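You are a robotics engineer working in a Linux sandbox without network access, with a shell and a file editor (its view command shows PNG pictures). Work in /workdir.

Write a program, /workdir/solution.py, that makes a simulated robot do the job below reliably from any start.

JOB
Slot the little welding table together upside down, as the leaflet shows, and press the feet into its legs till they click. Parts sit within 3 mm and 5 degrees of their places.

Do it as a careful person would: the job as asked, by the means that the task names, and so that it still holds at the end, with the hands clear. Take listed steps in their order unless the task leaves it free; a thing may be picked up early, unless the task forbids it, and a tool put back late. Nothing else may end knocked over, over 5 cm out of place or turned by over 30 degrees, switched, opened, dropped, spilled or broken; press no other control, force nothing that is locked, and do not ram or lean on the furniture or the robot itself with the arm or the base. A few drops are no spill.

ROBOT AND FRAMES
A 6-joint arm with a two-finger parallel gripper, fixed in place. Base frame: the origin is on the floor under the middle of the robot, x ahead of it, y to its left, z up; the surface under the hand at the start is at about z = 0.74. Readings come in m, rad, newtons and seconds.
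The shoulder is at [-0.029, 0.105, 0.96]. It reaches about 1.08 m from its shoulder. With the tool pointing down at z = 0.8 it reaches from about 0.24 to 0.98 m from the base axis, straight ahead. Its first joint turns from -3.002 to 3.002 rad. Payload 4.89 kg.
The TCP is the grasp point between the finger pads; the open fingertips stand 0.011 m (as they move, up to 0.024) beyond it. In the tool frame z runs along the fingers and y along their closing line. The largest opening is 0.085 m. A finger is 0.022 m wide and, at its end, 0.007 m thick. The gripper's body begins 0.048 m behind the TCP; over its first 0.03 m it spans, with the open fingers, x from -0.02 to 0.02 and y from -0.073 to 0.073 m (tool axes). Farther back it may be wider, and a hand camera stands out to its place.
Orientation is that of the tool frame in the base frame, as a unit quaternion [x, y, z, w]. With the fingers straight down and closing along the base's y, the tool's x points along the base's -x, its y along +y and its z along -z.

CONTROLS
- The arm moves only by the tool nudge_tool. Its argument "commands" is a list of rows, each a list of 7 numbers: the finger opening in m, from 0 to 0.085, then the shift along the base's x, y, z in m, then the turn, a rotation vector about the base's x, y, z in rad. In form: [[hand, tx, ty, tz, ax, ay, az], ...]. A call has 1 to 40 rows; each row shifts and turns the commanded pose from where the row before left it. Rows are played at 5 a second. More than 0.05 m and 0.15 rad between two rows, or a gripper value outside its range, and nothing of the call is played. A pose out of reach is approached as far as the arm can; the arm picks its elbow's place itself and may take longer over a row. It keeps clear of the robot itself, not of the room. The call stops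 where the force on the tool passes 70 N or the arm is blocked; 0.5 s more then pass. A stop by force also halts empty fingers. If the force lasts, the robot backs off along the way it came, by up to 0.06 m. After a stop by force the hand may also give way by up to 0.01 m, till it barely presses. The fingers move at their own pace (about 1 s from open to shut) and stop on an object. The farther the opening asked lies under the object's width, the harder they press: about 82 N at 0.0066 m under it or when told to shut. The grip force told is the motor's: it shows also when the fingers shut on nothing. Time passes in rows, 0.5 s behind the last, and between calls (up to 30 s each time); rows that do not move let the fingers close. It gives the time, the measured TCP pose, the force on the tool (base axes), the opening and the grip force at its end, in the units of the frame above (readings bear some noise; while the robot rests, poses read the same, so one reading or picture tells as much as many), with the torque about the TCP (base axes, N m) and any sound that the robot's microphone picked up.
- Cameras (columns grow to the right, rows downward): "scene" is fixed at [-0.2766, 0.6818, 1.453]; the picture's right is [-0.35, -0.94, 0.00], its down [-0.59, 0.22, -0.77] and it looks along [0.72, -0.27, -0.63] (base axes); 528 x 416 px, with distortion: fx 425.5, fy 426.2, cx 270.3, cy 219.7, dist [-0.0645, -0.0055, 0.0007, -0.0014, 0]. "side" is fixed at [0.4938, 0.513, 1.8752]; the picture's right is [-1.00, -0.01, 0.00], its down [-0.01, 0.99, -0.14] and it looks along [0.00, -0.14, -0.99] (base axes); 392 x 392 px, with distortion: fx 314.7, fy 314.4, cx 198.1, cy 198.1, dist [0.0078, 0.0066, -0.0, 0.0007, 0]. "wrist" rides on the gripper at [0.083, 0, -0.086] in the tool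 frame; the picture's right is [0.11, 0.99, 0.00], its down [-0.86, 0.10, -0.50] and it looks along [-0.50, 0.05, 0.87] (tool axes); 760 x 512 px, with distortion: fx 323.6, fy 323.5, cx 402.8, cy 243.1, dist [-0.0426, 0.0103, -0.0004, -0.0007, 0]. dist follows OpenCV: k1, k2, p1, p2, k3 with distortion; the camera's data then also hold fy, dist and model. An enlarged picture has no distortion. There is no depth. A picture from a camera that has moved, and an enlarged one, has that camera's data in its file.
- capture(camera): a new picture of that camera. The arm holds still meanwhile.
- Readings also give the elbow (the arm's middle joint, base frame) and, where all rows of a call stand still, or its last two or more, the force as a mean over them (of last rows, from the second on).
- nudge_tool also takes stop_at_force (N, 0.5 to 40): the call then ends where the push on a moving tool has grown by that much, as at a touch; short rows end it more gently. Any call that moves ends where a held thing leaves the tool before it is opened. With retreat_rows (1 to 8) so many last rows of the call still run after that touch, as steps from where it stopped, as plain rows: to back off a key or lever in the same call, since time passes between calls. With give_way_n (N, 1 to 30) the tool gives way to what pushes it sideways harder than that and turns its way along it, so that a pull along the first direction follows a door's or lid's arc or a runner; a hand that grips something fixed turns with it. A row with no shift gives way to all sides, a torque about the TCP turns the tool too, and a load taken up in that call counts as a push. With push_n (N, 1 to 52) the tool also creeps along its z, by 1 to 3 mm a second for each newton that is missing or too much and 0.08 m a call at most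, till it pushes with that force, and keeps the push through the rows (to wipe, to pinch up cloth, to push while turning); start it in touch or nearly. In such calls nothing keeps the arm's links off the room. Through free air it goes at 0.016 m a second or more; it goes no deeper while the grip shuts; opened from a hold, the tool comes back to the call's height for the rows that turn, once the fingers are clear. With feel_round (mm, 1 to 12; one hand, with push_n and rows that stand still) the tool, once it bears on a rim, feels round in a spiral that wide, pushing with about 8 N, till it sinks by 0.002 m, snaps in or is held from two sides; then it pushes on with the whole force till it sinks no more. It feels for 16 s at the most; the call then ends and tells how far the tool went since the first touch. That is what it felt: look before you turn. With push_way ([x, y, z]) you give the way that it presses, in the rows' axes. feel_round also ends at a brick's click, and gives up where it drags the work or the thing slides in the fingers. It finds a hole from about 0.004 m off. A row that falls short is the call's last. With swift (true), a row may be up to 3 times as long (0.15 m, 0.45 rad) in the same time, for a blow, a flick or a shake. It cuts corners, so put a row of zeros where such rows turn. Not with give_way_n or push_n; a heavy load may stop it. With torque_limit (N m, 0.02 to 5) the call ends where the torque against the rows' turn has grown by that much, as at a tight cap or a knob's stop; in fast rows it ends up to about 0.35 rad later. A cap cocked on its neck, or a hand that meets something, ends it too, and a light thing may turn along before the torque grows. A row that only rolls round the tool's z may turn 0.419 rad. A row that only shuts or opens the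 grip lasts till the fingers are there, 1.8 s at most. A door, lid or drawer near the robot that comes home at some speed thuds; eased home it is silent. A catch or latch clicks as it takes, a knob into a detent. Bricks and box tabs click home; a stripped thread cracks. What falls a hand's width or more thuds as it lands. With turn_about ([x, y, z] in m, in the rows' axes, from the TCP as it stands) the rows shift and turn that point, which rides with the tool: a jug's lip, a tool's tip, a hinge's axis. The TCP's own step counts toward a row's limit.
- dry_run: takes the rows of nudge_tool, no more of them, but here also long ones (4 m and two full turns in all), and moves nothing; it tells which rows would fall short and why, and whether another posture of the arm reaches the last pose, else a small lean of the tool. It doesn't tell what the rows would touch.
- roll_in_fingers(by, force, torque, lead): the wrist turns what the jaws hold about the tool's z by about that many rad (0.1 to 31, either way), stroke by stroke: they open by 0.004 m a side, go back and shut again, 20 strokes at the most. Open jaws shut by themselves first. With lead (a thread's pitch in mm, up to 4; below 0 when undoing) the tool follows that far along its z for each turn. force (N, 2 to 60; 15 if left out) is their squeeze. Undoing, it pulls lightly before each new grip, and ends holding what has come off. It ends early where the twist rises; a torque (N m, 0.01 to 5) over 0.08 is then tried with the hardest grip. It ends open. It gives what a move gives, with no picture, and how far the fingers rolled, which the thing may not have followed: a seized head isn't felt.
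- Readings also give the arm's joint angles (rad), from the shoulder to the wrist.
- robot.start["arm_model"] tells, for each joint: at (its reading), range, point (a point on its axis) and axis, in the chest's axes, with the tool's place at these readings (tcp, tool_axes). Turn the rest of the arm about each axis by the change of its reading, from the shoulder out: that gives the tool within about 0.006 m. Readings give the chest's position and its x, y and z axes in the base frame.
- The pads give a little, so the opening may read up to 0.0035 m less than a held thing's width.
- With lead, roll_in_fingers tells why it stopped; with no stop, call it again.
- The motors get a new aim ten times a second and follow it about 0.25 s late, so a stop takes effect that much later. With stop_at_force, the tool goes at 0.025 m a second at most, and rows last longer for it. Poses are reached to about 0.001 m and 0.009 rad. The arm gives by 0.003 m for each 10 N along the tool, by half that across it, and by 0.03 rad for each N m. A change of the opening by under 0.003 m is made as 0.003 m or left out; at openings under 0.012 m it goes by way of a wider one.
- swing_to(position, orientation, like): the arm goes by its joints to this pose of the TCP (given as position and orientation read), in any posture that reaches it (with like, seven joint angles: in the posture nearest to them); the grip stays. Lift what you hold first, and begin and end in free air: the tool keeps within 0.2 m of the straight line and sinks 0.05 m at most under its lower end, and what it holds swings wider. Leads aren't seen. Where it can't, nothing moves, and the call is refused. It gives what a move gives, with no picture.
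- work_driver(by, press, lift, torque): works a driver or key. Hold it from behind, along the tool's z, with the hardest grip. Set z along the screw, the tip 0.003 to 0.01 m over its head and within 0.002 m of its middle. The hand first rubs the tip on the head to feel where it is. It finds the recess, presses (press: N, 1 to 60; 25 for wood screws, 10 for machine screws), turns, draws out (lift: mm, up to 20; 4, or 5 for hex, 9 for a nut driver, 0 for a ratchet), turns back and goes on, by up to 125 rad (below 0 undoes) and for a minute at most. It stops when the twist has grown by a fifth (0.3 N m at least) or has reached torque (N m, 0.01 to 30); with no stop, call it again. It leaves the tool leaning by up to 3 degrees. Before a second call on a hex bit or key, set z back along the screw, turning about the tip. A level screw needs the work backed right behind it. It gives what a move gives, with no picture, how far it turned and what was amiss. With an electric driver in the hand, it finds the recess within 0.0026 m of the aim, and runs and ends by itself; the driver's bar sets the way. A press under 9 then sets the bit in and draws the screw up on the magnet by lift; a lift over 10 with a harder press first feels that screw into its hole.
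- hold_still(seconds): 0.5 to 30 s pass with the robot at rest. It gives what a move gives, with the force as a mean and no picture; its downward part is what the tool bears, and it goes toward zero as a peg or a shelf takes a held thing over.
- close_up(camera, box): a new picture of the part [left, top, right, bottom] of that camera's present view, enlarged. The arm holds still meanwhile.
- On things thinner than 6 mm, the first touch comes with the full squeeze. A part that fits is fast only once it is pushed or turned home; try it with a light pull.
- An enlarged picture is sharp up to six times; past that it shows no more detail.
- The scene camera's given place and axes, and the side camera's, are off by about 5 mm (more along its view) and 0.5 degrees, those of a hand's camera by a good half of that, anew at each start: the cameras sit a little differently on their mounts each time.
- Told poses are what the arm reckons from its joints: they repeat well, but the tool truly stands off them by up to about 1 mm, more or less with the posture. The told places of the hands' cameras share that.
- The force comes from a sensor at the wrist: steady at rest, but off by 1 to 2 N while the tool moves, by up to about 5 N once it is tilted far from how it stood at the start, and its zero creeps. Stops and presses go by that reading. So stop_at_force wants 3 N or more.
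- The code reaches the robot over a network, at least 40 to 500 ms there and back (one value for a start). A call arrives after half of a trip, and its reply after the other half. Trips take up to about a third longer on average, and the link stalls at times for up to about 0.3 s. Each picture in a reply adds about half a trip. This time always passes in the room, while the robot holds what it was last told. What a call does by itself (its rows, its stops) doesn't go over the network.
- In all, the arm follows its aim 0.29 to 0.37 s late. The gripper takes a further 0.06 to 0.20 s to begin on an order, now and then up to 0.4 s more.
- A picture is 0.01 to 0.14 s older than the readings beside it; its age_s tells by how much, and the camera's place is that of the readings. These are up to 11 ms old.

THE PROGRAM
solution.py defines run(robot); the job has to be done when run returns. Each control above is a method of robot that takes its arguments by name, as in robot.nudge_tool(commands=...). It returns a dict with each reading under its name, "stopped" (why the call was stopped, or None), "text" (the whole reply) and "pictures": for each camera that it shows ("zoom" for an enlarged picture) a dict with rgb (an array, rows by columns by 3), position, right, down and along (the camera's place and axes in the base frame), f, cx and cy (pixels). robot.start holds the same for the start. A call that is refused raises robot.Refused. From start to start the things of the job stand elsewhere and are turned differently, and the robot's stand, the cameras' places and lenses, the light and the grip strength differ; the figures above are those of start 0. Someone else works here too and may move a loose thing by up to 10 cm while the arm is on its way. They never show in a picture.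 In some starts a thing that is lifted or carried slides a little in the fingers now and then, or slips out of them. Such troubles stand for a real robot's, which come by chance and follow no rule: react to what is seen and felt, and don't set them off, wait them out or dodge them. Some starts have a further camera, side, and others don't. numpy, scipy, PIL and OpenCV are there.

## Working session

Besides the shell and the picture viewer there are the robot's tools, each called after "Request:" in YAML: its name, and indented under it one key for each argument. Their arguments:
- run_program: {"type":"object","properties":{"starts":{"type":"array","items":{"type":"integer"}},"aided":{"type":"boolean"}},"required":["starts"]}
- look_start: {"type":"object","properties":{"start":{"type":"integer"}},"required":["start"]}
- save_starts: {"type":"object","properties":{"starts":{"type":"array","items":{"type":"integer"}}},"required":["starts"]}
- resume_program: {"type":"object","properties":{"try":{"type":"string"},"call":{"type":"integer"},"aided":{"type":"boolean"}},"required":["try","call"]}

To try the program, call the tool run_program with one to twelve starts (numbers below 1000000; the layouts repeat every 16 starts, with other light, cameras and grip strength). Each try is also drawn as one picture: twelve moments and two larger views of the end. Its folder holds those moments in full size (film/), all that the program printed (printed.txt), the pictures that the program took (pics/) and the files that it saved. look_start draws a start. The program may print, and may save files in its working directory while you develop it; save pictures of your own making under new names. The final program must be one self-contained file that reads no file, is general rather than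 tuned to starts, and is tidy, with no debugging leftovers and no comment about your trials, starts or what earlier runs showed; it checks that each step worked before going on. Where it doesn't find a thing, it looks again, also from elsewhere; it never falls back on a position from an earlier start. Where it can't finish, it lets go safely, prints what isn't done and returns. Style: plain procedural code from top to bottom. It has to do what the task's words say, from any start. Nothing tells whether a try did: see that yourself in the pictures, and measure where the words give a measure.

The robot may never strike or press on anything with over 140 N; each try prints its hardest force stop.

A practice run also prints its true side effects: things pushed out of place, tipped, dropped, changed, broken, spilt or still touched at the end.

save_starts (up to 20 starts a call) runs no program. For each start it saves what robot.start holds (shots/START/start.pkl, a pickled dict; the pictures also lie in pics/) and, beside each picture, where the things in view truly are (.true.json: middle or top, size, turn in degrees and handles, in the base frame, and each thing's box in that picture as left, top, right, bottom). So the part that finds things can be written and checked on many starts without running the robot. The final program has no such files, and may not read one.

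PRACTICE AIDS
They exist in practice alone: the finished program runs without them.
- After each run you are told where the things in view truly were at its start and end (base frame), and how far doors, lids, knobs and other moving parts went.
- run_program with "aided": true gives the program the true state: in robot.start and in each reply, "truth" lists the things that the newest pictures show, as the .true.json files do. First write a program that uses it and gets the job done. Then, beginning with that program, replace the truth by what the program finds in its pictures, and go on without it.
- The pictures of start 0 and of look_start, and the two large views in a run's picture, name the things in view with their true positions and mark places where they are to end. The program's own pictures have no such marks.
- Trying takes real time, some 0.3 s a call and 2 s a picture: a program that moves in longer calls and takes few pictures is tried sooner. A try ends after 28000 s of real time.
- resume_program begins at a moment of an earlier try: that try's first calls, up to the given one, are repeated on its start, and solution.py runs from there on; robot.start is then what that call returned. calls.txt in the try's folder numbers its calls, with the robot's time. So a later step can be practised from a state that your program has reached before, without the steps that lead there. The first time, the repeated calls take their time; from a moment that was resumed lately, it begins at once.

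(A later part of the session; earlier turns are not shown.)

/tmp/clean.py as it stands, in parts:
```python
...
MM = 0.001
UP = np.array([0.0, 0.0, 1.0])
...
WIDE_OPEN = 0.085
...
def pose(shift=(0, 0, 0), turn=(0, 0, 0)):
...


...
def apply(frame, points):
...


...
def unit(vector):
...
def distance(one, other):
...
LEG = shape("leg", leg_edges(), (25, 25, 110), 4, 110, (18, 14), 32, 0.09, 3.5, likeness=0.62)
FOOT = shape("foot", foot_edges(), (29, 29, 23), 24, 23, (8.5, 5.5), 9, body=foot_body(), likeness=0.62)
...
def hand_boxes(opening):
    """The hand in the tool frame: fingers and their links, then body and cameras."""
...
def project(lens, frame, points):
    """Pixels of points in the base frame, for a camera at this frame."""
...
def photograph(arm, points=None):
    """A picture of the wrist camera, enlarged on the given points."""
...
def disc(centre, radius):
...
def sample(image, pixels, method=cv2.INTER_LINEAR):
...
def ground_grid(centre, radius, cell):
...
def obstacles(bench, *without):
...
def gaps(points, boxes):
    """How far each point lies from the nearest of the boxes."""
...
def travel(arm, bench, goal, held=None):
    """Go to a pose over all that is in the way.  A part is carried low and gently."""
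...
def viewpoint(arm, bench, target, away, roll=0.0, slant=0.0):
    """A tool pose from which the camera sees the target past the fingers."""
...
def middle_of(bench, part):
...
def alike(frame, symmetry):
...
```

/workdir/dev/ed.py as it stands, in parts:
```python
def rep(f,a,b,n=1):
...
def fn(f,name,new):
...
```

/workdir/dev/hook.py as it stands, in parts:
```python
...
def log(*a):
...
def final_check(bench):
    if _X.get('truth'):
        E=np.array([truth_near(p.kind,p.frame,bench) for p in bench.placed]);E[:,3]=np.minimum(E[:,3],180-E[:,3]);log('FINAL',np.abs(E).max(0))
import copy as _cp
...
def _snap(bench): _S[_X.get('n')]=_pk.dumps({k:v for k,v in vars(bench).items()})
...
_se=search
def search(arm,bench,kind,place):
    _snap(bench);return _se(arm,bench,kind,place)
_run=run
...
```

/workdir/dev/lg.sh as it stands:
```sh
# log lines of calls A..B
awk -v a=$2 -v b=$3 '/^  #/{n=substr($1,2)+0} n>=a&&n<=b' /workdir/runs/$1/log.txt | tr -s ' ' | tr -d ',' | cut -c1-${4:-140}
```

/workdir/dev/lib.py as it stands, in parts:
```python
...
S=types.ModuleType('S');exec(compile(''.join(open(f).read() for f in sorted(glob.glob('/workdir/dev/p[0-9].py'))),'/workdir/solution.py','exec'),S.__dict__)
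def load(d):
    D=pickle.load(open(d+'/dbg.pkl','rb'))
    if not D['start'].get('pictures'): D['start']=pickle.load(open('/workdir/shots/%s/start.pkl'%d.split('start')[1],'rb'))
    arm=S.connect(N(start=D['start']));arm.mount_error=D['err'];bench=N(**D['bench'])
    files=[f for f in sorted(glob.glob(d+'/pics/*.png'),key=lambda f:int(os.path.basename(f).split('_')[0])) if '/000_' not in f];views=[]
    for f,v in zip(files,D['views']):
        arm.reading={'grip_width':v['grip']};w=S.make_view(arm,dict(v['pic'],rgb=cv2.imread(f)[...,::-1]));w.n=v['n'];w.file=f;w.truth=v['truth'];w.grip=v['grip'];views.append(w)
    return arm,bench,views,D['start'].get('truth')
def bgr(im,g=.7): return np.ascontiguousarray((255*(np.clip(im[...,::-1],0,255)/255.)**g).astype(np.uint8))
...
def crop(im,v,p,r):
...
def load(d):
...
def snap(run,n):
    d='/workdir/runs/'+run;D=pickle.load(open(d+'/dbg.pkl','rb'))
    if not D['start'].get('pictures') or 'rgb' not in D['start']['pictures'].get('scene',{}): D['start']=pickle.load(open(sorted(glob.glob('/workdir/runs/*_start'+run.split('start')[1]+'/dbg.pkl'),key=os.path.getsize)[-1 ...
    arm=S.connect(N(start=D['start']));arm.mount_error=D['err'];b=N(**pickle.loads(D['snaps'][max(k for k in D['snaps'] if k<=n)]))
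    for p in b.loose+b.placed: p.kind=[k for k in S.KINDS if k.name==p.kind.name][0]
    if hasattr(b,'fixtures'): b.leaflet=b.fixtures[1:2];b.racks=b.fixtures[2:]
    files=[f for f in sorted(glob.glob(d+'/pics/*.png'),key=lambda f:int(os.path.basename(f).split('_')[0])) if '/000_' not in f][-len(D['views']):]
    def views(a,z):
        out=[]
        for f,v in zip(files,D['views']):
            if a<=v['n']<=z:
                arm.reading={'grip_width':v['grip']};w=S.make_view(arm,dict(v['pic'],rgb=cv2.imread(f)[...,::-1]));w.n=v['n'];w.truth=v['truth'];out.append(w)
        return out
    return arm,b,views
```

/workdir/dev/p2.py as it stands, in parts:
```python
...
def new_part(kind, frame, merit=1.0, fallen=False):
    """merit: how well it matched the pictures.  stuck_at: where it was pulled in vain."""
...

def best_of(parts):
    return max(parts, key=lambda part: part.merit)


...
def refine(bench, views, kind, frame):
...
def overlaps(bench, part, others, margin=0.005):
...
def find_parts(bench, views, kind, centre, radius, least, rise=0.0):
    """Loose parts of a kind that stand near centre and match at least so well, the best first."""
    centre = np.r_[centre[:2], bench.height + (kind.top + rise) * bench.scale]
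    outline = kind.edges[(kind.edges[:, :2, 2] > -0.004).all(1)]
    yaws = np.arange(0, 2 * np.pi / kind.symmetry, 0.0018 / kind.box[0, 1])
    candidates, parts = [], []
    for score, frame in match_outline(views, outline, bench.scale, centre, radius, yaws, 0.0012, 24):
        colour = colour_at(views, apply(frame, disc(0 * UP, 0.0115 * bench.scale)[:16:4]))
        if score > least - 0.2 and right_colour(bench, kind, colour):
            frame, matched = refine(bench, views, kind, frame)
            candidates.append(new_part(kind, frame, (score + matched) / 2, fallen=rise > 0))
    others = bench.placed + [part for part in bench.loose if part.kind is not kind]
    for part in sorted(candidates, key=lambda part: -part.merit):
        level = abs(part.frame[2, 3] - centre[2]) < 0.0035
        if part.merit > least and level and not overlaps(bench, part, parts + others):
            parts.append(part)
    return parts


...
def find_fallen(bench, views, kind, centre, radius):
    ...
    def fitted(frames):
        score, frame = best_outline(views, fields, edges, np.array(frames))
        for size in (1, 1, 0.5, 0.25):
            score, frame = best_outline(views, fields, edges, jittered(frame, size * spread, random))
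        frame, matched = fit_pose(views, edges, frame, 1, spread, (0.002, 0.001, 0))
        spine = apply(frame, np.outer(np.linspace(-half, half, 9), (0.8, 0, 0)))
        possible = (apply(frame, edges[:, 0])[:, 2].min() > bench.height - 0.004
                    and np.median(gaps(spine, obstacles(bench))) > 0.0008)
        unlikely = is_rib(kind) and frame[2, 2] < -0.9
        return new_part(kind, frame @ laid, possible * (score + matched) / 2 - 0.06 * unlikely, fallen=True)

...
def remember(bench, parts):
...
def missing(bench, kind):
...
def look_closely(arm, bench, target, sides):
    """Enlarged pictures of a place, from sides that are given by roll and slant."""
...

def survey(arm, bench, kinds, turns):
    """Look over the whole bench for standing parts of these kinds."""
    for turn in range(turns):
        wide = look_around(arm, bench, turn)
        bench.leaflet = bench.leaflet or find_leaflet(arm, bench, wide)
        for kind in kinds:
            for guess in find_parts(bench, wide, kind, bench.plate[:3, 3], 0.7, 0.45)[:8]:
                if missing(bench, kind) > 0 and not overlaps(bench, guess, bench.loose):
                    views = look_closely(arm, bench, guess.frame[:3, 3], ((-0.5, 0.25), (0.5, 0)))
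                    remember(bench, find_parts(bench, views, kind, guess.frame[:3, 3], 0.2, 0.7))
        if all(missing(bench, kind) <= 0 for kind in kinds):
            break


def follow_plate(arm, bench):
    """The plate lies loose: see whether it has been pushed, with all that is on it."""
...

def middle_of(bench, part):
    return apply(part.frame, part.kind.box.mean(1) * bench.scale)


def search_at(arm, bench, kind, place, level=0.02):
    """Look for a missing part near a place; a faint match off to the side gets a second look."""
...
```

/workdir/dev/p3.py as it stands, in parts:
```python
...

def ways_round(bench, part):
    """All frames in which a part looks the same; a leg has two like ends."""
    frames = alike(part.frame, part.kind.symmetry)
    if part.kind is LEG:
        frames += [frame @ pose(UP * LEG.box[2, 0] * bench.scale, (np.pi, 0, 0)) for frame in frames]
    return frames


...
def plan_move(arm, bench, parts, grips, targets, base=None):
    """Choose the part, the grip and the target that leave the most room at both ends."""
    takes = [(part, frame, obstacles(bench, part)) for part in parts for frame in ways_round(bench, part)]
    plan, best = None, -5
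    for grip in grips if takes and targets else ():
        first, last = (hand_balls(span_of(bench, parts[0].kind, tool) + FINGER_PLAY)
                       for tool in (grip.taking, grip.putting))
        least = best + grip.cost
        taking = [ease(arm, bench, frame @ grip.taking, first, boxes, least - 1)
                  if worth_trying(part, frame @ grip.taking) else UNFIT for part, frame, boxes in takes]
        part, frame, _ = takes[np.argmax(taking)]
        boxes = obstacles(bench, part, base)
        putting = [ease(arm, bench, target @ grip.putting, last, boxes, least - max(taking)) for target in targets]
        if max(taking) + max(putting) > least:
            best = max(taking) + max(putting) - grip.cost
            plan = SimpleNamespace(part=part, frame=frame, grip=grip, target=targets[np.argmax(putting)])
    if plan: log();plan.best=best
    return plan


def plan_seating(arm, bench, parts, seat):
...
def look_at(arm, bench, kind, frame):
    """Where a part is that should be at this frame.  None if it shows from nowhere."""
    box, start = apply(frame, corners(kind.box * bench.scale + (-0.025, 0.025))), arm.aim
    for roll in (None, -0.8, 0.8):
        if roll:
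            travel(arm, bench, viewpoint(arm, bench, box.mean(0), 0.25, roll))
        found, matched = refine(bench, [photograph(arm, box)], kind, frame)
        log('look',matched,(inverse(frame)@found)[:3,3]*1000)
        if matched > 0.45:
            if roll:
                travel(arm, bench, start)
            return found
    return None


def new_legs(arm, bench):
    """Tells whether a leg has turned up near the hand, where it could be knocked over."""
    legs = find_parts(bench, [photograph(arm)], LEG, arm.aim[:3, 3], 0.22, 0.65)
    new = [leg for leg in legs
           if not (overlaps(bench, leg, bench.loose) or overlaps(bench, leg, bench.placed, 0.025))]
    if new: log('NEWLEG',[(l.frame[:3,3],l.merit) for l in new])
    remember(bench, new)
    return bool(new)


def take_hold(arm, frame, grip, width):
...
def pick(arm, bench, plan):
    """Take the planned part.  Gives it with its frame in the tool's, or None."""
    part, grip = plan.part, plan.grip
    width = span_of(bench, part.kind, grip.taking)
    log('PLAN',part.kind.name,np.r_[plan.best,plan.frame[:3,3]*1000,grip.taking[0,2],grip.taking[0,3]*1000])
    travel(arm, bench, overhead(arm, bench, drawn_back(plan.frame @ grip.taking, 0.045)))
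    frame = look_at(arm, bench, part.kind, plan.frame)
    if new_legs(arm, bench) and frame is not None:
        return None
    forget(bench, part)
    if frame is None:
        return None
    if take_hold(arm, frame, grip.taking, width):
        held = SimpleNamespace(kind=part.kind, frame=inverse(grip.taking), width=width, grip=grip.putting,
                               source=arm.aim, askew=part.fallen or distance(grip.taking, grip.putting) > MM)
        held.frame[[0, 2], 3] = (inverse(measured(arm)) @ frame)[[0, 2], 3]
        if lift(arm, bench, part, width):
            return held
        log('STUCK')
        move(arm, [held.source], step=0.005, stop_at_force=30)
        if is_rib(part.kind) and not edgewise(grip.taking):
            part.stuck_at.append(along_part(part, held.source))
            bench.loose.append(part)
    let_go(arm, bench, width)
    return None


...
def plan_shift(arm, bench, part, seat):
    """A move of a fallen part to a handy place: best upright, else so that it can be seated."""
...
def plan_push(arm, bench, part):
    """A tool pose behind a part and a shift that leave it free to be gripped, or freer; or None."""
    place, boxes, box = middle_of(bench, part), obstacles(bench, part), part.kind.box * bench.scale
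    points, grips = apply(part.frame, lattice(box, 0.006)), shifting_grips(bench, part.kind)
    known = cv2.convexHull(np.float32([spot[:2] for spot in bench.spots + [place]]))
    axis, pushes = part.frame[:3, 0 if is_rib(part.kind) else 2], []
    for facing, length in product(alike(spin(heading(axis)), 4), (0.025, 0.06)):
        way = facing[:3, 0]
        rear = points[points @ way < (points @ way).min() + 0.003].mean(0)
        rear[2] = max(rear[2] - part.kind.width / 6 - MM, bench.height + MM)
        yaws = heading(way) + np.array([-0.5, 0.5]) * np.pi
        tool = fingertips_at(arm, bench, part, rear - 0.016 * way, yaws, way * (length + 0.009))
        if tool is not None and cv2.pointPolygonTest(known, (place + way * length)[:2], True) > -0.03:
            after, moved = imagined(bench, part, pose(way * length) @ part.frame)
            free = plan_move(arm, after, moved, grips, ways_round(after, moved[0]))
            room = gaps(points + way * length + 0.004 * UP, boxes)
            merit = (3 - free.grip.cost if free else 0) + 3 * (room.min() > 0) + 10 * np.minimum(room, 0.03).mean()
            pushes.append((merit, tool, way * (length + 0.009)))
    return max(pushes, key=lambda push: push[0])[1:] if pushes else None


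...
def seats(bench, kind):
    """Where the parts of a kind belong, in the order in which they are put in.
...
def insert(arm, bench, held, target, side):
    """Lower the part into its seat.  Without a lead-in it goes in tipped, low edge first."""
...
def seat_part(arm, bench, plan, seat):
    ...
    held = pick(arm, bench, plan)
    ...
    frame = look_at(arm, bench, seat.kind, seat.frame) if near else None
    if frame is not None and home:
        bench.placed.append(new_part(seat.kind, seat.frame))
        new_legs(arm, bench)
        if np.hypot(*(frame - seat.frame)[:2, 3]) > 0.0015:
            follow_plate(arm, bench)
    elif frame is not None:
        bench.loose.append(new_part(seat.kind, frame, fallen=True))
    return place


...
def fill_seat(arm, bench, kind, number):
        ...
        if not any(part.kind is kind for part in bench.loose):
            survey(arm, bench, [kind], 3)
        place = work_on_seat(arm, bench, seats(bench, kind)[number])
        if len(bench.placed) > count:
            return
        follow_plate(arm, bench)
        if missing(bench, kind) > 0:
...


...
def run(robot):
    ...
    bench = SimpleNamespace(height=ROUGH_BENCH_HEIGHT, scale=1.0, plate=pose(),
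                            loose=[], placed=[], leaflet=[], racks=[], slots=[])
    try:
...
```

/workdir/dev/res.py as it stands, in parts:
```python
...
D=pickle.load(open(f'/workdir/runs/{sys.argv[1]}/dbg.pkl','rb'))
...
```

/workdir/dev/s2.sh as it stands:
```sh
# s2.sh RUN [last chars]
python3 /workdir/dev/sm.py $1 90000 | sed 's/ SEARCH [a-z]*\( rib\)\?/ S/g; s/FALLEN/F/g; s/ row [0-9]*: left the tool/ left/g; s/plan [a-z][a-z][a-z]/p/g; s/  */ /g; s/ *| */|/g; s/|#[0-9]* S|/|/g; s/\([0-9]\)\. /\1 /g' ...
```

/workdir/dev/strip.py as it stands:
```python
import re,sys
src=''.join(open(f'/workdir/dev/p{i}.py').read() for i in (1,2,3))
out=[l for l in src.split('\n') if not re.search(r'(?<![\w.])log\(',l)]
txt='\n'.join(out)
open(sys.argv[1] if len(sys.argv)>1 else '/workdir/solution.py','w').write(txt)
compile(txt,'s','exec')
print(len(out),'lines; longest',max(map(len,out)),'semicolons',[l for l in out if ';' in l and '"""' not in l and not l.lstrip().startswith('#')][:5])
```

```bash
cd /workdir/dev; cat > t17.py <<'E'
from lib import *
arm,b,views=snap('027_start113',850)
V=views(733,745)[:2]
ims=[]
for v in V:
  for p in [p for p in b.placed if p.kind.name=='leg'][2:]:
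    ims.append(cv2.resize(crop(bgr(v.lens['rgb'],.5),v,p.frame[:3,3]-[0,0,.008],.03),(260,260),interpolation=cv2.INTER_CUBIC))
cv2.imwrite('foot.png',np.hstack(ims))
E
python3 t17.py; python3 - <<'E'
import json,glob
d=json.load(open(glob.glob('/workdir/shots/0/pics/*scene.true.json')[0])) if glob.glob('/workdir/shots/0/pics/*scene.true.json') else None
print(str([t for t in (d if isinstance(d,list) else d.get('things',d)) if 'leg' in str(t)][:1])[:700])
E
```

```text
[{'name': 'table leg', 'centre': [0.451, 0.839, 0.799], 'size': [0.026, 0.026, 0.116], 'yaw': -50.0, 'tilt': 0, 'foot_top_z': [0.74, 0.857], 'box': [56, 243, 89, 292]}]
```

View /workdir/dev/foot.png

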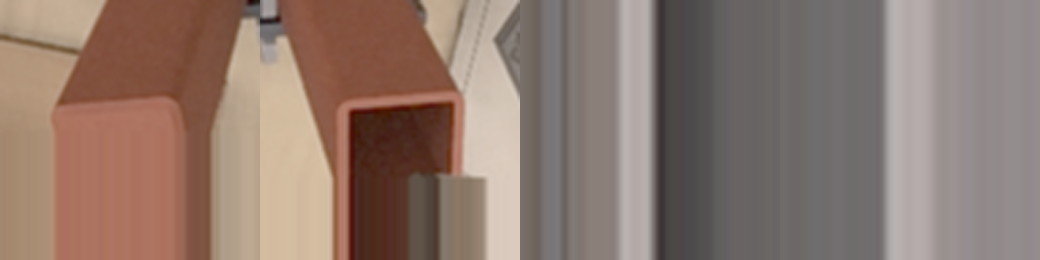

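```bash
cd /workdir/dev; sh lg.sh 027_start113 585 632 100 | grep -v "^ #[0-9]* [0-9]" | head -30; cat > t17.py <<'E'
from lib import *
arm,b,views=snap('027_start113',850)
V=views(612,634);print([v.n for v in V])
ims=[]
p=[p for p in b.placed if p.kind.name=='leg'][2]
for v in V:
    t=min((t for t in v.truth if 'leg' in t['name']),key=lambda t:-t['tilt']);c=np.array(t['centre'])
    if t['tilt']>150: ims.append(cv2.resize(crop(bgr(v.lens['rgb'],.6),v,c+[0,0,.05],.03),(240,240),interpolation=cv2.INTER_CUBIC))
cv2.imwrite('foot.png',np.hstack(ims[:4]))
E
python3 t17.py
```

```text
 #586 picture
FALLEN 0.8726 [-1.6 -0.1 1.3 90. ]
PLAN leg [ 0.22 476.97 609.37 745.07 0.89 -18.43]
 #588 picture
look 0.5882 [ 0. -0.1 -0. ]
 #589 picture
carry leg 0.1886 0.025
 #597 picture
inhand 0.9 [-0.25 0.14 -2.64] [-4.1 -1.71 0.29] T [ -0.3 0.1 1.7 180. ]
touch -0.6871
pushed 0 0 -0.8433
 #608 picture
look 0.6863 [-0.26 -0.29 -0.99]
 #609 picture
PLAN leg [ 1.97 453.61 711. 849.52 0. 0. ]
 #611 picture
look 1.0 [-0.29 0.48 -0.05]
 #612 picture
carry leg 0.1866 0
 #620 picture
inhand 1.081 [-0.03 0.11 0.31] [0.13 3.44 0.18] T [-0.5 -0.2 0.7 0. ]
touch -4.9013
pushed 0 0 -0.0652
 #631 picture
look 0.9216 [ 0.48 0.05 -0.41]
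 #632 picture
PLAN foot [ 1.99 818.74 34.27 757.05 0. 0. ]
[612, 620, 631, 632, 634]
```

View /workdir/dev/foot.png

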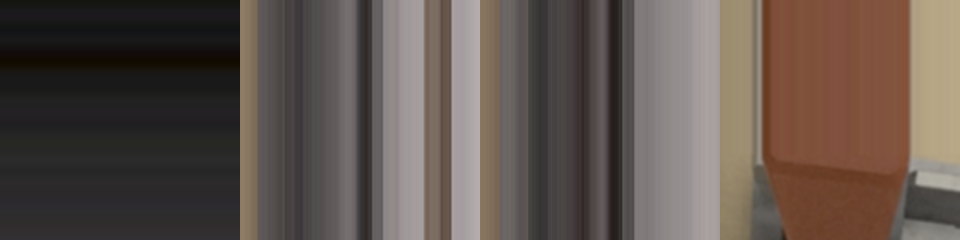

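```bash
cd /workdir/dev; cat > t17.py <<'E'
from lib import *
arm,b,views=snap('027_start113',850)
V=views(580,608);print([v.n for v in V])
ims=[]
for v in V:
    t=min((t for t in v.truth if 'leg' in t['name']),key=lambda t:-t['tilt']);c=np.array(t['centre'])
    if v.n in(582,584,586): ims.append(cv2.resize(crop(bgr(v.lens['rgb'],.6),v,c,.075),(220,220),interpolation=cv2.INTER_AREA))
    if v.n in(597,608): ims.append(cv2.resize(crop(bgr(v.lens['rgb'],.6),v,c+[0,0,.05],.03),(220,220),interpolation=cv2.INTER_AREA))
cv2.imwrite('foot.png',np.hstack(ims[:5]))
E
python3 t17.py
```

```text
[580, 582, 584, 586, 588, 589, 597, 608]
```

View /workdir/dev/foot.png

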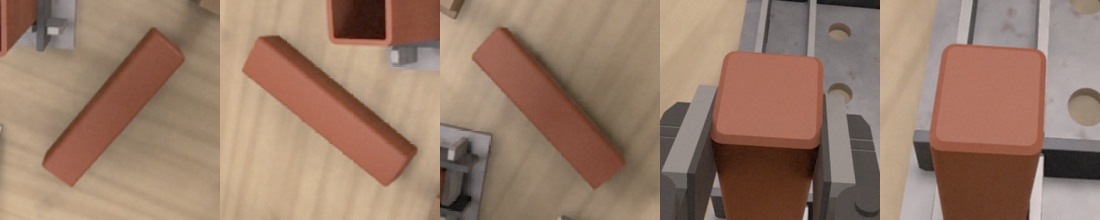

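```bash
cd /workdir/dev; cat > t18.py <<'E'
from lib import *
out=[]
for d in sorted(glob.glob('/workdir/runs/0[12]*_start*')):
    run=os.path.basename(d)
    if int(run[:3])<19 or not os.path.exists(d+'/dbg.pkl'): continue
    try: D=pickle.load(open(d+'/dbg.pkl','rb'))
    except Exception: continue
    for n in sorted(k for k in D.get('snaps',{}) if k):
        b=pickle.loads(D['snaps'][n]);L=[p for p in b['loose'] if p.kind.name=='leg' and abs(p.frame[2,2])<.7]
        if not L: continue
        try: arm,b,views=snap(run,n)
        except Exception as e: continue
        for v in views(n-12,n+3):
          for p in L:
            c=S.apply(p.frame,[0,0,-.055*b.scale])
            if not any('leg' in t['name'] and np.linalg.norm(t['centre']-c)<.004 for t in v.truth or []): continue
            for f in (p.frame,p.frame@S.pose([0,0,-.11*b.scale],(np.pi,0,0))):
                s=S.unit(v.frame[:3,3]-f[:3,3]);cs=s@f[:3,2]
                if cs<.2: continue
                f=max(S.alike(f,4),key=lambda g:-g[2,1])
                P=S.project(v.lens,v.frame,S.apply(f,S.ground_grid(np.zeros(3),.016,.0005)*b.scale))
                if S.sample(v.free,P).min()<.9: continue
                out.append((cs,run,v.n,S.sample(v.lens['rgb'].copy(),P)))
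pickle.dump(out,open('ends.pkl','wb'));out.sort(key=lambda o:-o[0]);print(len(out))
ims=[]
for o in out[:64]:
    im=bgr(o[3],.7);cv2.putText(im,'%.2f'%o[0],(0,9),0,.35,(255,255,255));ims.append(im)
ims+=[0*ims[0]]*(-len(ims)%16)
cv2.imwrite('foot.png',np.vstack([np.hstack(ims[i:i+16]) for i in range(0,len(ims),16)]))
E
python3 t18.py; cat x4.py; cat res.py
```

```text
26
def run(robot):
    arm,bench=restore(robot)
    kind=KINDS[len(bench.placed)//4]
    if missing(bench,kind)>0: search(arm,bench,kind,seats(bench,kind)[len(bench.placed)%4].frame[:3,3])
    fill_seat(arm,bench,kind,len(bench.placed)%4)
    if kind is FOOT: log('HOME',press_home(arm,bench,bench.placed[-1]))
    photograph(arm);final_check(bench)
"""build a solution.py that resumes with the bench of an earlier run: res.py RUN script.py"""
import sys,pickle,glob,base64,zlib
D=pickle.load(open(f'/workdir/runs/{sys.argv[1]}/dbg.pkl','rb'))
st={k:v for k,v in D['start'].items() if k not in('truth','text')}
st['pictures']={c:{k:v for k,v in p.items() if k!='rgb'} for c,p in st['pictures'].items()}
if len(sys.argv)>3: D['bench']=pickle.loads(D['snaps'][int(sys.argv[3])])
blob=base64.b64encode(zlib.compress(pickle.dumps((st,D['err'],D['bench'])))).decode()
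src=''.join(open(f).read() for f in sorted(glob.glob('/workdir/dev/p[0-9].py')))
src+=f'''
def restore(robot):
    import pickle,base64,zlib
    st,err,b=pickle.loads(zlib.decompress(base64.b64decode({blob!r})))
    st['pictures']['wrist']['rgb']=np.zeros((512,760,3),np.uint8)
    now=robot.hold_still(seconds=.5);robot.start=st;arm=connect(robot);arm.reading=now;arm.aim=measured(arm);arm.mount_error=err
    arm.opening=max(0,now['grip_width']-.009) if now['finger_force']>5 else min(.085,now['grip_width'])
    bench=SimpleNamespace(**b);_X['bench']=bench;_X['arm']=arm
    for p in bench.loose+bench.placed: p.kind=[k for k in KINDS if k.name==p.kind.name][0]
    return arm,bench
'''+open(sys.argv[2]).read()+open('/workdir/dev/hook.py').read()
open('/workdir/solution.py','w').write(src)
```

View /workdir/dev/foot.png

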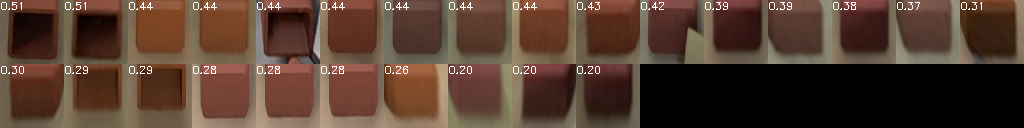

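```bash
cd /workdir/dev; cat ed.py; cat > t19.py <<'E'
from lib import *
def meas(p):
    g=cv2.GaussianBlur(p.astype(np.float32),(0,0),.7)[...,0]+5;c=32
    inner=g[c-16:c+17:4,c-16:c+17:4];r=23
    rim=np.array([g[c-r,c-14:c+15].mean(),g[c+r,c-14:c+15].mean(),g[c-14:c+15,c-r].mean(),g[c-14:c+15,c+r].mean()])
    lo,hi=np.percentile(inner,(15,90));return lo/hi,lo/np.median(rim)
out=pickle.load(open('ends.pkl','rb'));out.sort(key=lambda o:-o[0])
print(' | '.join('%.2f %.2f %.2f'%(o[0],*meas(o[3])) for o in out[:22]))
print(sorted({(o[1],o[2]//20*20) for o in out}))
R=[]
for run in ['027_start112','027_start113','027_start115','027_start123','027_start124','027_start119']:
    arm,b,V,T=load('/workdir/runs/'+run);r=[]
    for v in V[len(V)//2::3]:
        for p in [p for p in b.placed if p.kind.name=='leg']:
            f=p.frame;c=S.middle_of(b,p);tt=[t for t in v.truth or [] if 'leg' in t['name'] and np.linalg.norm(t['centre']-c)<.002]
            if not tt or v.grip<.08 or any('foot' in t['name'] and np.linalg.norm(t['centre']-f[:3,3])<.03 for t in v.truth): continue
            P=S.project(v.lens,v.frame,S.apply(f,S.ground_grid(np.zeros(3),.016,.0005)*b.scale))
            if S.sample(v.free,P).min()>.9: r.append((tt[0]['tilt'],*meas(S.sample(v.lens['rgb'].copy(),P))))
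    r=np.array(r)
    for m in (r[:,0]<90,r[:,0]>90) if len(r) else ():
        if m.any(): print(run,m.sum(),r[m].min(0),r[m].max(0))
    del V
E
python3 t19.py
```

```text
def rep(f,a,b,n=1):
    s=open('/workdir/dev/'+f).read();assert s.count(a)==n,(f,s.count(a),a[:60]);open('/workdir/dev/'+f,'w').write(s.replace(a,b))
def fn(f,name,new):
    import re
    s=open('/workdir/dev/'+f).read();m=re.search(r'^def '+name+r'\(.*?(?=\n\n\n|\Z)',s,re.S|re.M);assert m,name
    open('/workdir/dev/'+f,'w').write(s[:m.start()]+new.strip('\n')+(s[m.end():] if new.strip() else s[m.end()+3:])+('' if s[m.end():] else '\n'))
0.51 0.36 0.22 | 0.51 0.32 0.22 | 0.44 0.89 0.98 | 0.44 0.87 0.99 | 0.44 0.36 0.43 | 0.44 0.84 0.90 | 0.44 0.84 0.84 | 0.44 0.80 0.87 | 0.44 0.84 0.88 | 0.43 0.81 0.75 | 0.42 0.70 0.67 | 0.39 0.77 0.49 | 0.39 0.83 0.65 | 0.38 0.73 0.58 | 0.37 0.81 0.66 | 0.31 0.80 0.71 | 0.30 0.78 0.70 | 0.29 0.70 0.67 | 0.29 0.68 0.66 | 0.28 0.88 0.82 | 0.28 0.87 0.81 | 0.28 0.88 0.82
[('019_start1', 240), ('019_start1', 260), ('019_start1', 340), ('019_start10', 320), ('019_start2', 300), ('019_start2', 320), ('019_start6', 320), ('019_start6', 380), ('022_start3', 440), ('023_start101', 300), ('023_start109', 420), ('027_start113', 580)]
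027_start112 3 [0.   0.12 0.07] [0.   0.71 0.24]
027_start113 6 [0.   0.45 0.16] [0.   0.56 0.29]
027_start113 15 [180.     0.9    1.03] [180.     0.99   1.16]
027_start115 5 [0.   0.14 0.08] [0.   0.64 0.22]
027_start123 10 [0.   0.14 0.08] [0.   0.45 0.41]
027_start124 12 [0.   0.13 0.08] [0.   0.63 0.3 ]
027_start119 22 [0.   0.14 0.07] [0.   0.72 0.33]
```

```bash
cd /workdir/dev; cat > /tmp/e.py <<'E'
import sys;sys.path.insert(0,'/workdir/dev')
from ed import *
rep('p2.py','''def middle_of(bench, part):''','''def both_ends(bench, frame):
    return [frame, frame @ pose(UP * LEG.box[2, 0] * bench.scale, (np.pi, 0, 0))]


def squareness(bench, tool, camera, end):
    """How squarely a camera sees the end of a leg; 0 if it is hidden or too slanted."""
    sight = unit(camera[:3, 3] - end[:3, 3])
    boxes = obstacles(bench) + [(tool, box) for box in hand_boxes(WIDE_OPEN)[:10]]
    line = np.linspace(end[:3, 3] + 0.03 * sight, camera[:3, 3], 40)
    clear = gaps(line, boxes).min() > 0.008 and sight @ camera[:3, 2] < -0.83
    return clear * max(sight @ end[:3, 2] - 0.3, 0)


def open_end(bench, views, frame):
    """A leg's frame at its open end, where the bore shows dark within the rim."""
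    def openness(view, end):
        inside = ground_grid(0 * UP, 0.008, 0.002).reshape(-1, 3) + (MM, MM, 0)
        bore, rim = (sample(view.image, project(view.lens, view.frame, apply(end, points * bench.scale)))[:, 0] + 5
                     for points in (inside, disc(0 * UP, 0.0115)[:16:4]))
        log('END',squareness(bench, view.tool, view.frame, end),np.percentile(bore, 15) / np.median(rim)) if squareness(bench, view.tool, view.frame, end) and (len(views)>1 or np.percentile(bore, 15) / np.median(rim)>.45) else 0
        return squareness(bench, view.tool, view.frame, end) * (0.6 - np.percentile(bore, 15) / np.median(rim))

    return max(both_ends(bench, frame), key=lambda end: sum(openness(view, end) for view in views))


def look_at_ends(arm, bench, leg):
    """Find out which way round a fallen leg lies, as only one of its ends takes a foot."""
    views = []
    for end in both_ends(bench, leg.frame):
        tools = [viewpoint(arm, bench, end[:3, 3] + end[:3, 2] * (length, length, 0), 0.22, roll, slant)
                 for length, roll, slant in product((0, 0.07, 0.14), np.arange(-2.4, 2.5, 0.8), (0, 0.5, -0.4))]
        travel(arm, bench, max(tools, key=lambda tool: min(squareness(bench, tool, tool @ arm.mount, end), 0.35)))
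        views.append(photograph(arm, disc(end[:3, 3], 0.04)))
    leg.frame = open_end(bench, views, leg.frame)


def middle_of(bench, part):''')
rep('p2.py','''            survey(arm, bench, [kind], 3)
''','''            survey(arm, bench, [kind], 3)
    for part in bench.loose:
        if part.kind is LEG and part.fallen:
            look_at_ends(arm, bench, part)
''')
fn('p3.py','ways_round','''def ways_round(part):
    return alike(part.frame, part.kind.symmetry)
''')
rep('p3.py','ways_round(bench, part)]','ways_round(part)]')
rep('p3.py','ways_round(after, moved[0])','ways_round(moved[0])')
rep('p3.py','''        found, matched = refine(bench, [photograph(arm, box)], kind, frame)
''','''        views = [photograph(arm, box)]
        found, matched = refine(bench, views, kind, frame)
''')
rep('p3.py','''            return found
    return None''','''            return open_end(bench, views, found) if kind is LEG and abs(found[2, 2]) > 0.8 else found
    return None''')
rep('p3.py','''    if new_legs(arm, bench) and frame is not None:
        return None
''','''    crowded = new_legs(arm, bench)
    if frame is not None and (crowded or frame[:3, 2] @ plan.frame[:3, 2] < 0):
        part.frame, part.fallen = frame, part.fallen or frame[2, 2] < 0
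        return None
''')
rep('p3.py','''    if frame is not None and home:
''','''    if frame is not None and home and frame[2, 2] > 0:
''')
E
python3 /tmp/e.py; grep -n "def refine" -A8 p2.py | head -3; cat > t20.py <<'E'
from lib import *
import time
for run in ['019_start1','019_start10','019_start2','019_start6','022_start3','023_start101','023_start109','027_start113']:
    D=pickle.load(open('/workdir/runs/'+run+'/dbg.pkl','rb'))
    for n in sorted(k for k in D['snaps'] if k):
        b=pickle.loads(D['snaps'][n]);L=[p for p in b['loose'] if p.kind.name=='leg' and abs(p.frame[2,2])<.7]
        if not L: continue
        arm,b,views=snap(run,n);leg=[p for p in b.loose if p.kind.name=='leg' and abs(p.frame[2,2])<.7][0];t=time.time();o=[]
        for end in S.both_ends(b,leg.frame):
            tools = [S.viewpoint(arm, b, end[:3, 3] + end[:3, 2] * (length, length, 0), 0.22, roll, slant)
                 for length, roll, slant in S.product((0, 0.07, 0.14), np.arange(-2.4, 2.5, 0.8), (0, 0.5, -0.4))]
            o.append(max(S.squareness(b,tool,tool@arm.mount,end) for tool in tools))
            leg.frame=end;seat=S.seats(b,S.LEG)[len(b.placed)%4];leg.stuck_at=[]
            p=S.plan_seating(arm,b,[leg],seat);o.append('seat' if p else 'shift' if S.plan_shift(arm,b,leg,seat) else 'push' if S.plan_push(arm,b,leg) else 'NONE')
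        print(run,n,S.middle_of(b,leg),*[x if isinstance(x,str) else round(x,2) for x in o],round(time.time()-t))
E
timeout 560 python3 t20.py
```

```text
52:def refine(bench, views, kind, frame):
53-    if frame[2, 2] > 0.999:
54-        edges, spread = kind.edges, (0.003, 0.003, 0.001, 0, 0, 0.1)
019_start1 258 [0.41 0.34 0.75] 0.27 seat 0.67 seat 1
019_start1 348 [0.6  0.67 0.75] 0 push 0.5 seat 8
019_start10 320 [0.57 0.74 0.75] 0 shift 0.48 seat 7
019_start2 321 [0.51 0.74 0.74] 0.25 seat 0.27 seat 2
019_start6 298 [0.35 0.63 0.75] 0.2 shift 0.49 push 10
019_start6 323 [0.39 0.74 0.75] 0.06 shift 0.52 seat 4
019_start6 336 [0.39 0.74 0.75] 0.06 shift 0.51 seat 4
019_start6 385 [0.47 0.46 0.77] 0.22 shift 0 seat 5
022_start3 403 [0.69 0.78 0.76] 0.25 push 0 push 12
022_start3 417 [0.7  0.8  0.76] 0 push 0.27 push 11
022_start3 431 [0.72 0.8  0.76] 0.3 NONE 0 NONE 12
022_start3 445 [0.74 0.8  0.76] 0.31 NONE 0 NONE 12
022_start3 459 [0.76 0.8  0.76] 0.33 NONE 0 NONE 13
022_start3 474 [0.76 0.8  0.76] 0 NONE 0.3 NONE 12
022_start3 489 [0.76 0.79 0.76] 0.29 NONE 0 NONE 12
022_start3 504 [0.76 0.8  0.76] 0 NONE 0.31 NONE 12
022_start3 519 [0.76 0.8  0.76] 0.31 NONE 0 NONE 12
023_start101 315 [0.34 0.82 0.75] 0.01 shift 0.48 seat 7
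023_start109 437 [0.51 0.66 0.76] 0.24 shift 0.17 seat 6
027_start113 586 [0.53 0.63 0.75] 0.04 shift 0.44 seat 7
```

```bash
cd /workdir; sh dev/s2.sh 027_start124 700; cd dev; python3 v.py 027_start124:632:leg 027_start124:634:leg 027_start124:636:leg 027_start124:654
```

```text
027_start124 plans 25 grip 22.1 clicks 0|...0 2.4 -0.0 -0.2|#394 look cro 0.0 2.4 0.0 -0.1|#396 look cro 0.0 1.4 -0.0 -0.1|#415 look cro 0.0 2.6 -0.0 -0.2|#417 look cro 0.0 3.5 0.0 -0.2|#419 look cro 0.0 0.7 0.0 -0.0|#438 look cro 0.0 -1.7 -0.0 0.1|#440 look cro 0.0 -2.1 0.0 0.1|#442 look cro 0.0 0.0 -0.0 0.0|#461 look cro 0.0 3.0 -0.0 -0.2|#463 look cro 0.0 -0.0 -0.0 0.0|#465 look cro 0.0 2.2 -0.0 -0.1|#484 look cro 0.0 1.9 -0.0 -0.2|#486 look cro 0.0 0.0 -0.0 0.0|#488 look cro 0.0 3.0 -0.0 -0.2|#499 WIDER|#564 F 0.74 0.1 0.6 -3.6 0.|#566 look cro 1.0 0.3 0.4 -2.2|#575 REGRIP 0.98|#620 LOST leg 0.14|#654 look leg 0.2 -1.7 2.6 2.2|#656 look leg 0.1 -1.8 -0.0 -0.9|#658 look leg 0.1 0.1 2.4 0.1|#669 WIDER|#813 TROUBLE a leg was not found
[0.241, 0.904, 0.751] 90Traceback (most recent call last):
  File "/workdir/dev/v.py", line 5, in <module>
    run,n,*k=a.split(':');n=int(n);arm,b,views=snap(run,n);v=views(n,n+3)[0];im=bgr(v.lens['rgb'],.6)
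                                                             ~~~~~~~~~~~~^^^
IndexError: list index out of range
```

View /workdir/dev/foot.png

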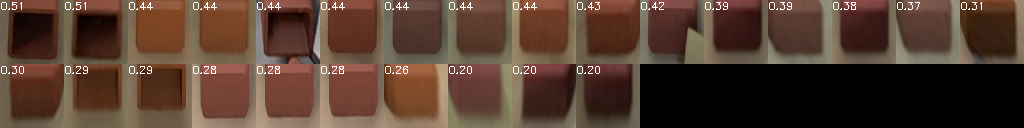

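```bash
cd /workdir; f() { awk -v a=$1 -v b=$2 '/^  #/{n=substr($1,2)+0; if($2=="picture")p=p" "n; next} n>=a&&n<=b{print n": "$0}' runs/027_start124/log.txt | tr -s ' ' | cut -c1-75 | tr '\n' '|'; echo; echo; }; f 300 420; f 489 566; f 610 815;  awk '/picture/{printf "%s ",$1}' runs/027_start124/log.txt | tr ' ' '\n' | tr -d '#' | awk '$1>618&&$1<670' | tr '\n' ' '
```

```text
300: look 0.0 [ 2.68 -0. -0.22]|302: look 0.0 [ 4.84 0.01 -0.25]|304: look 0.0 [ 2.32 -0. -0.12]|309: plate 0.9107 [-0.03 -1.12 0. ] 1.0566|309: SEARCH cross rib|315: fallen 0.564 [-0.6 -8. 5.4 0. ]|321: PLAN cross rib [ 1.99 595.08 411.94 780.28 0. 0. ]|323: look 0.0 [ 2.99 -0. -0.24]|325: look 0.0 [0. 0. 0.]|327: look 0.0 [ 3.04 -0. -0.16]|332: plate 0.9107 [-0.15 -0.96 0. ] 0.981|332: SEARCH cross rib|338: fallen 0.5886 [ 1.8 -8. 4.8 0. ]|344: PLAN cross rib [ 1.99 594.8 412.01 780.2 0. 0. ]|346: look 0.0 [ 3.06 -0. -0.25]|348: look 0.0 [0. 0. 0.]|350: look 0.0 [ 2.59 -0. -0.13]|355: plate 0.9018 [-0. -0.99 -0. ] 0.8404|355: SEARCH cross rib|361: fallen 0.5386 [ 0.3 -7.9 2.7 0. ]|367: PLAN cross rib [ 1.99 595.06 411.73 780.19 0. 0. ]|369: look 0.0 [ 2.74 -0. -0.23]|371: look 0.0 [0. 0. 0.]|373: look 0.0 [ 2.53 -0. -0.13]|378: plate 0.9107 [-0.1 -1.03 0. ] 1.0155|378: SEARCH cross rib|384: fallen 0.551 [-2.8 -7.9 -3.6 0. ]|390: PLAN cross rib [ 1.99 594.55 411.74 779.9 0. 0. ]|392: look 0.0 [ 2.41 -0. -0.2 ]|394: look 0.0 [ 2.38 0. -0.12]|396: look 0.0 [ 1.35 -0. -0.07]|401: plate 0.9107 [ 0.14 -0.93 0. ] 0.8674|401: SEARCH cross rib|407: fallen 0.5636 [ 3.9 8. -1.5 0. ]|413: PLAN cross rib [ 1.99 594.64 411.68 780.14 0. 0. ]|415: look 0.0 [ 2.57 -0. -0.21]|417: look 0.0 [ 3.47 0. -0.18]|419: look 0.0 [ 0.67 0. -0.04]|

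493: plate 0.9018 [ 0.06 -0.99 0. ] 0.9146|493: SEARCH cross rib|499: fallen 0.5316 [ 3.5 -11.6 -172.1 0. ]|499: WIDER|534: fallen 0.3375 [-343.3 62.9 62.8 0. ]|540: fallen 0.527 [82.7 87.9 -8.5 0. ]|546: fallen 0.557 [-0.3 13.9 15.5 0. ]|552: fallen 0.4723 [ 58.1 47.3 -61.7 0. ]|558: fallen 0.377 [63.3 76.5 65.4 0. ]|564: FALLEN 0.7435 [ 0.1 0.6 -3.6 0. ]|564: PLAN cross rib [ 1.22 658.35 250.74 785.82 -0.3 23.1 ]|566: look 1.0 [ 0.26 0.41 -2.17]|

610: PLAN leg [ 1.98 208.85 856.06 844.63 0. 0. ]|612: look 1.0 [-0.65 0.01 -0.64]|618: carry leg 0.174 -0.05|620: LOST leg 0.1433|629: plate 0.7857 [ 0.27 -0.96 0. ] 0.8376|629: PLAN leg [ 1.98 356.63 715.01 844.01 0. 0. ]|631: look 1.0 [-0.62 0.23 -0.25]|637: carry leg 0.1738 -0.025|640: inhand 1.15 [ 0.45 -0.32 0.82] [-2.36 2.1 -0.2 ] T [ 0.4 0.2 -1.2 1. ]|642: touch -0.0903|645: pushed 0 0 -0.0946|651: look 0.902 [-0.8 -0.77 -0.19]|652: PLAN leg [ 1.98 676.03 248.32 844.59 0. 0. ]|654: look 0.2034 [-1.67 2.57 2.15]|656: look 0.1111 [-1.81 -0.03 -0.87]|658: look 0.0926 [0.06 2.38 0.07]|663: plate 0.8214 [-0.09 -0.91 0. ] 0.808|663: SEARCH leg|669: fallen 0.1889 [ 57.4 -30.6 400.4 0. ]|669: WIDER|685: fallen 0 [-456. 305.7 91.1 0. ]|691: fallen 0 [-334.1 121.5 91.1 0. ]|697: fallen 0.2438 [-74.6 17.3 388.3 0. ]|703: fallen 0.3586 [ 15.2 -112.1 366. 0. ]|709: fallen 0.4025 [ 213.3 -372.1 54.5 0. ]|715: fallen 0 [-437.6 389.6 91.1 0. ]|741: PLAN leg [ 1.98 366.31 841.73 843.77 0. 0. ]|743: look 1.0 [-0.29 -0.13 0.39]|749: carry leg 0.1734 0|752: inhand 1.15 [ 0.41 -0.15 0.45] [1.54 0.24 0.2 ] T [ 0.3 0.6 -0.5 0. ]|754: touch 0.0088|757: pushed 0 0 -0.0851|763: look 0.8824 [-0.52 -0.37 -0.35]|764: PLAN leg [ 1.97 427.41 673.91 844.17 0. 0. ]|766: look 0.9804 [-0.58 0.1 -0.28]|772: carry leg 0.1749 0|775: inhand 1.1143 [ 0.18 -0.01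 0.82] [-3.15 -1.18 -0.38] T [ 0.1 0. -1.3 0|777: touch 0.2102|780: pushed 0 0 0.1395|786: look 0.8824 [-0.01 -0.8 -0.22]|813: TROUBLE a leg was not found|

627 629 631 632 640 651 652 654 656 658 659 661 663 665 667 669 
```

```bash
cd /workdir/dev; grep NEWLEG ../runs/02[3-7]*/log.txt | tr -s ' ' | cut -c1-130; cat > /tmp/e.py <<'E'
import sys;sys.path.insert(0,'/workdir/dev')
from ed import *
rep('p2.py','''def best_of(parts):''','''def sighting(bench, kind, frame, merit, fallen):
    """A part as the pictures suggest it; it counts less where a close look showed none before."""
    doubts = sum(ghost.kind is kind and distance(ghost.frame, frame) < 0.01 for ghost in bench.ghosts)
    return new_part(kind, frame, merit - 0.1 * doubts, fallen)


def best_of(parts):''')
rep('p2.py','candidates.append(new_part(kind, frame, (score + matched) / 2, fallen=rise > 0))','candidates.append(sighting(bench, kind, frame, (score + matched) / 2, rise > 0))')
rep('p2.py','not overlaps(bench, part, parts + others):','not overlaps(bench, part, parts + others, 0.012):')
rep('p2.py','return new_part(kind, frame @ laid, possible * (score + matched) / 2 - 0.06 * unlikely, fallen=True)','return sighting(bench, kind, frame @ laid, possible * (score + matched) / 2 - 0.06 * unlikely, True)')
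rep('p2.py','''def survey(arm, bench, kinds, turns):''','''def confirm(arm, bench, guess):
    """Look closely at where a part seems to stand, and note all of its kind that stand there."""
    views = look_closely(arm, bench, guess.frame[:3, 3], ((-0.5, 0.25), (0.5, 0)))
    remember(bench, find_parts(bench, views, guess.kind, guess.frame[:3, 3], 0.2, 0.7))


def survey(arm, bench, kinds, turns):''')
rep('p2.py','''                    views = look_closely(arm, bench, guess.frame[:3, 3], ((-0.5, 0.25), (0.5, 0)))
                    remember(bench, find_parts(bench, views, kind, guess.frame[:3, 3], 0.2, 0.7))
''','''                    confirm(arm, bench, guess)
''')
fn('p2.py','search','''def spread_out(places, spacing):
    kept = []
    for place in places:
        if all(np.hypot(*(place - other)[:2]) > spacing for other in kept):
            kept.append(place)
    return kept


def search(arm, bench, kind):
    """Find a part that was moved or has fallen: first where such parts were last, then all over."""
    log('SEARCH',kind.name)
    places, guesses = spread_out([place for lost, place in bench.trail[::-1] if lost is kind], 0.08), []
    for place in places:
        guesses += search_at(arm, bench, kind, place)
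    if kind is FOOT:
        guesses += search_at(arm, bench, kind, bench.plate[:3, 3], LEG.top * bench.scale + 0.01)
    if missing(bench, kind) > 0:
        log('WIDER')
        survey(arm, bench, [kind], 2)
    around = [spot for place in places[:1] for spot in disc(place, 0.2)[::3]]
    for place in spread_out(around + [bench.plate[:3, 3]] + bench.spots, 0.13):
        guesses += search_at(arm, bench, kind, place)
    if missing(bench, kind) > 0 and best_of(guesses).merit > kind.likeness - 0.13:
        bench.loose.append(best_of(guesses))
    for part in bench.loose:
        if part.kind is LEG and part.fallen:
            look_at_ends(arm, bench, part)
''')
fn('p3.py','new_legs','''def new_legs(arm, bench):
    """Tells whether a leg has turned up near the hand, where it could be knocked over."""
    start, count = arm.aim, len(bench.loose)
    for leg in find_parts(bench, [photograph(arm)], LEG, arm.aim[:3, 3], 0.22, 0.65):
        if not (overlaps(bench, leg, bench.loose) or overlaps(bench, leg, bench.placed, 0.025)):
            confirm(arm, bench, leg)
            log('NEWLEG',leg.frame[:3,3],leg.merit,len(bench.loose)-count)
            travel(arm, bench, start)
    return len(bench.loose) > count
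''')
rep('p3.py','''    if frame is None:
        return None
    if take_hold''','''    if frame is None:
        bench.ghosts.append(part)
        return None
    if take_hold''')
rep('p3.py','''            survey(arm, bench, [kind], 3)
        place''','''            search(arm, bench, kind)
        place''')
rep('p3.py','''        follow_plate(arm, bench)
        if missing(bench, kind) > 0:
            search(arm, bench, kind, place)''','''        bench.trail.append((kind, place))
        follow_plate(arm, bench)
        if missing(bench, kind) > 0:
            search(arm, bench, kind)''')
rep('p3.py','racks=[], slots=[])','racks=[], slots=[], ghosts=[], trail=[])')
rep('hook.py','''def search(arm,bench,kind,place):
    _snap(bench);return _se(arm,bench,kind,place)''','''def search(arm,bench,kind):
    _snap(bench);return _se(arm,bench,kind)''')
rep('hook.py',"E[:,3]=np.minimum(E[:,3],180-E[:,3]);","")
rep('x4.py',"search(arm,bench,kind,seats(bench,kind)[len(bench.placed)%4].frame[:3,3])","search(arm,bench,kind)")
rep('res.py',"bench=SimpleNamespace(**b);","bench=SimpleNamespace(**{{'ghosts':[],'trail':[],**b}});")
rep('lib.py',"    if hasattr(b,'fixtures')","    b.ghosts=getattr(b,'ghosts',[])\n    if hasattr(b,'fixtures')")
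E
python3 /tmp/e.py; sh mksab.sh "2" 0.6 1; cat sm.py | head -30
```

```text
../runs/023_start109/log.txt:NEWLEG [(array([0.44, 0.38, 0.86]), np.float64(0.6610335087776185))]
../runs/027_start123/log.txt:NEWLEG [(array([0.62, 0.57, 0.84]), np.float64(0.664275666662291))]
../runs/027_start124/log.txt:NEWLEG [(array([0.68, 0.25, 0.84]), np.float64(0.6863708408439861))]
"""short summary of runs: sm.py GLOB"""
import sys,glob,re,numpy as np
num=lambda l:[float(x) for x in re.findall(r'-?\d+\.?\d*(?:e[-+]?\d+)?',l)]
for d in sorted(glob.glob('/workdir/runs/'+sys.argv[1]+'*'),key=lambda d:(d.split('_')[0],int(d.split('start')[1]))):
    L=open(d+'/log.txt').read().split('\n');o=[];n=0;kind='';plans=0;cl=[];grip=0
    for l in L:
        v=num(l)
        if l.startswith('  #'):
            n=int(v[0])
            if 'passed its limit' in l or 'blocked' in l or 'left the tool' in l or 'out of reach' in l or ('heard' in l and 'snap' not in l): o.append(f'#{n} '+l[l.rindex(']')+1:][:75] if 'reach' not in l else f'#{n} reach')
            if len(v)>13: grip=max(grip,v[13])
        elif l.startswith('PLAN'):
            kind=l[5:8];plans+=1
            if v and v[0]<1.0: o.append(f'#{n} plan {kind} {v and (v[0],v[4],round(v[5]))}')
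        elif l.startswith('look') and (v[0]<.6 or max(map(abs,v[1:]))>2): o.append(f'#{n} look {kind} {np.round(v,1).tolist()}')
        elif l.startswith('inhand') and (v[7:] and max(map(abs,v[7:]))>3.2 and kind in('leg','foo') or v[0]<.39): o.append(f'#{n} hand {kind} {v[0]:.2f} x{v[1]:.1f} z{v[3]:.1f} p{v[5]:.0f} T{v[7:]}')
        elif l.startswith('pushed') and abs(v[2])>2: o.append(f'#{n} pushed {kind} {v[2]}')
        elif l.startswith('click'): cl.append(round(v[2]))
        elif re.match('[A-Z]{4}',l): o.append(f'#{n} '+re.sub(r'(\.\d\d)\d+',r'\1',re.sub(' +',' ',l))[:110])
    print(d.split('/')[-1],'plans',plans,'grip',grip,'clicks',len(cl),'|',re.sub(r'np.float64|array|[()\[\],]| 0\.\d+ \d+\.\d stopped in|the held thing |; the comm[^|]*','',' | '.join(o))[:int(sys.argv[2]) if len(sys.argv)>2 else 330])
```

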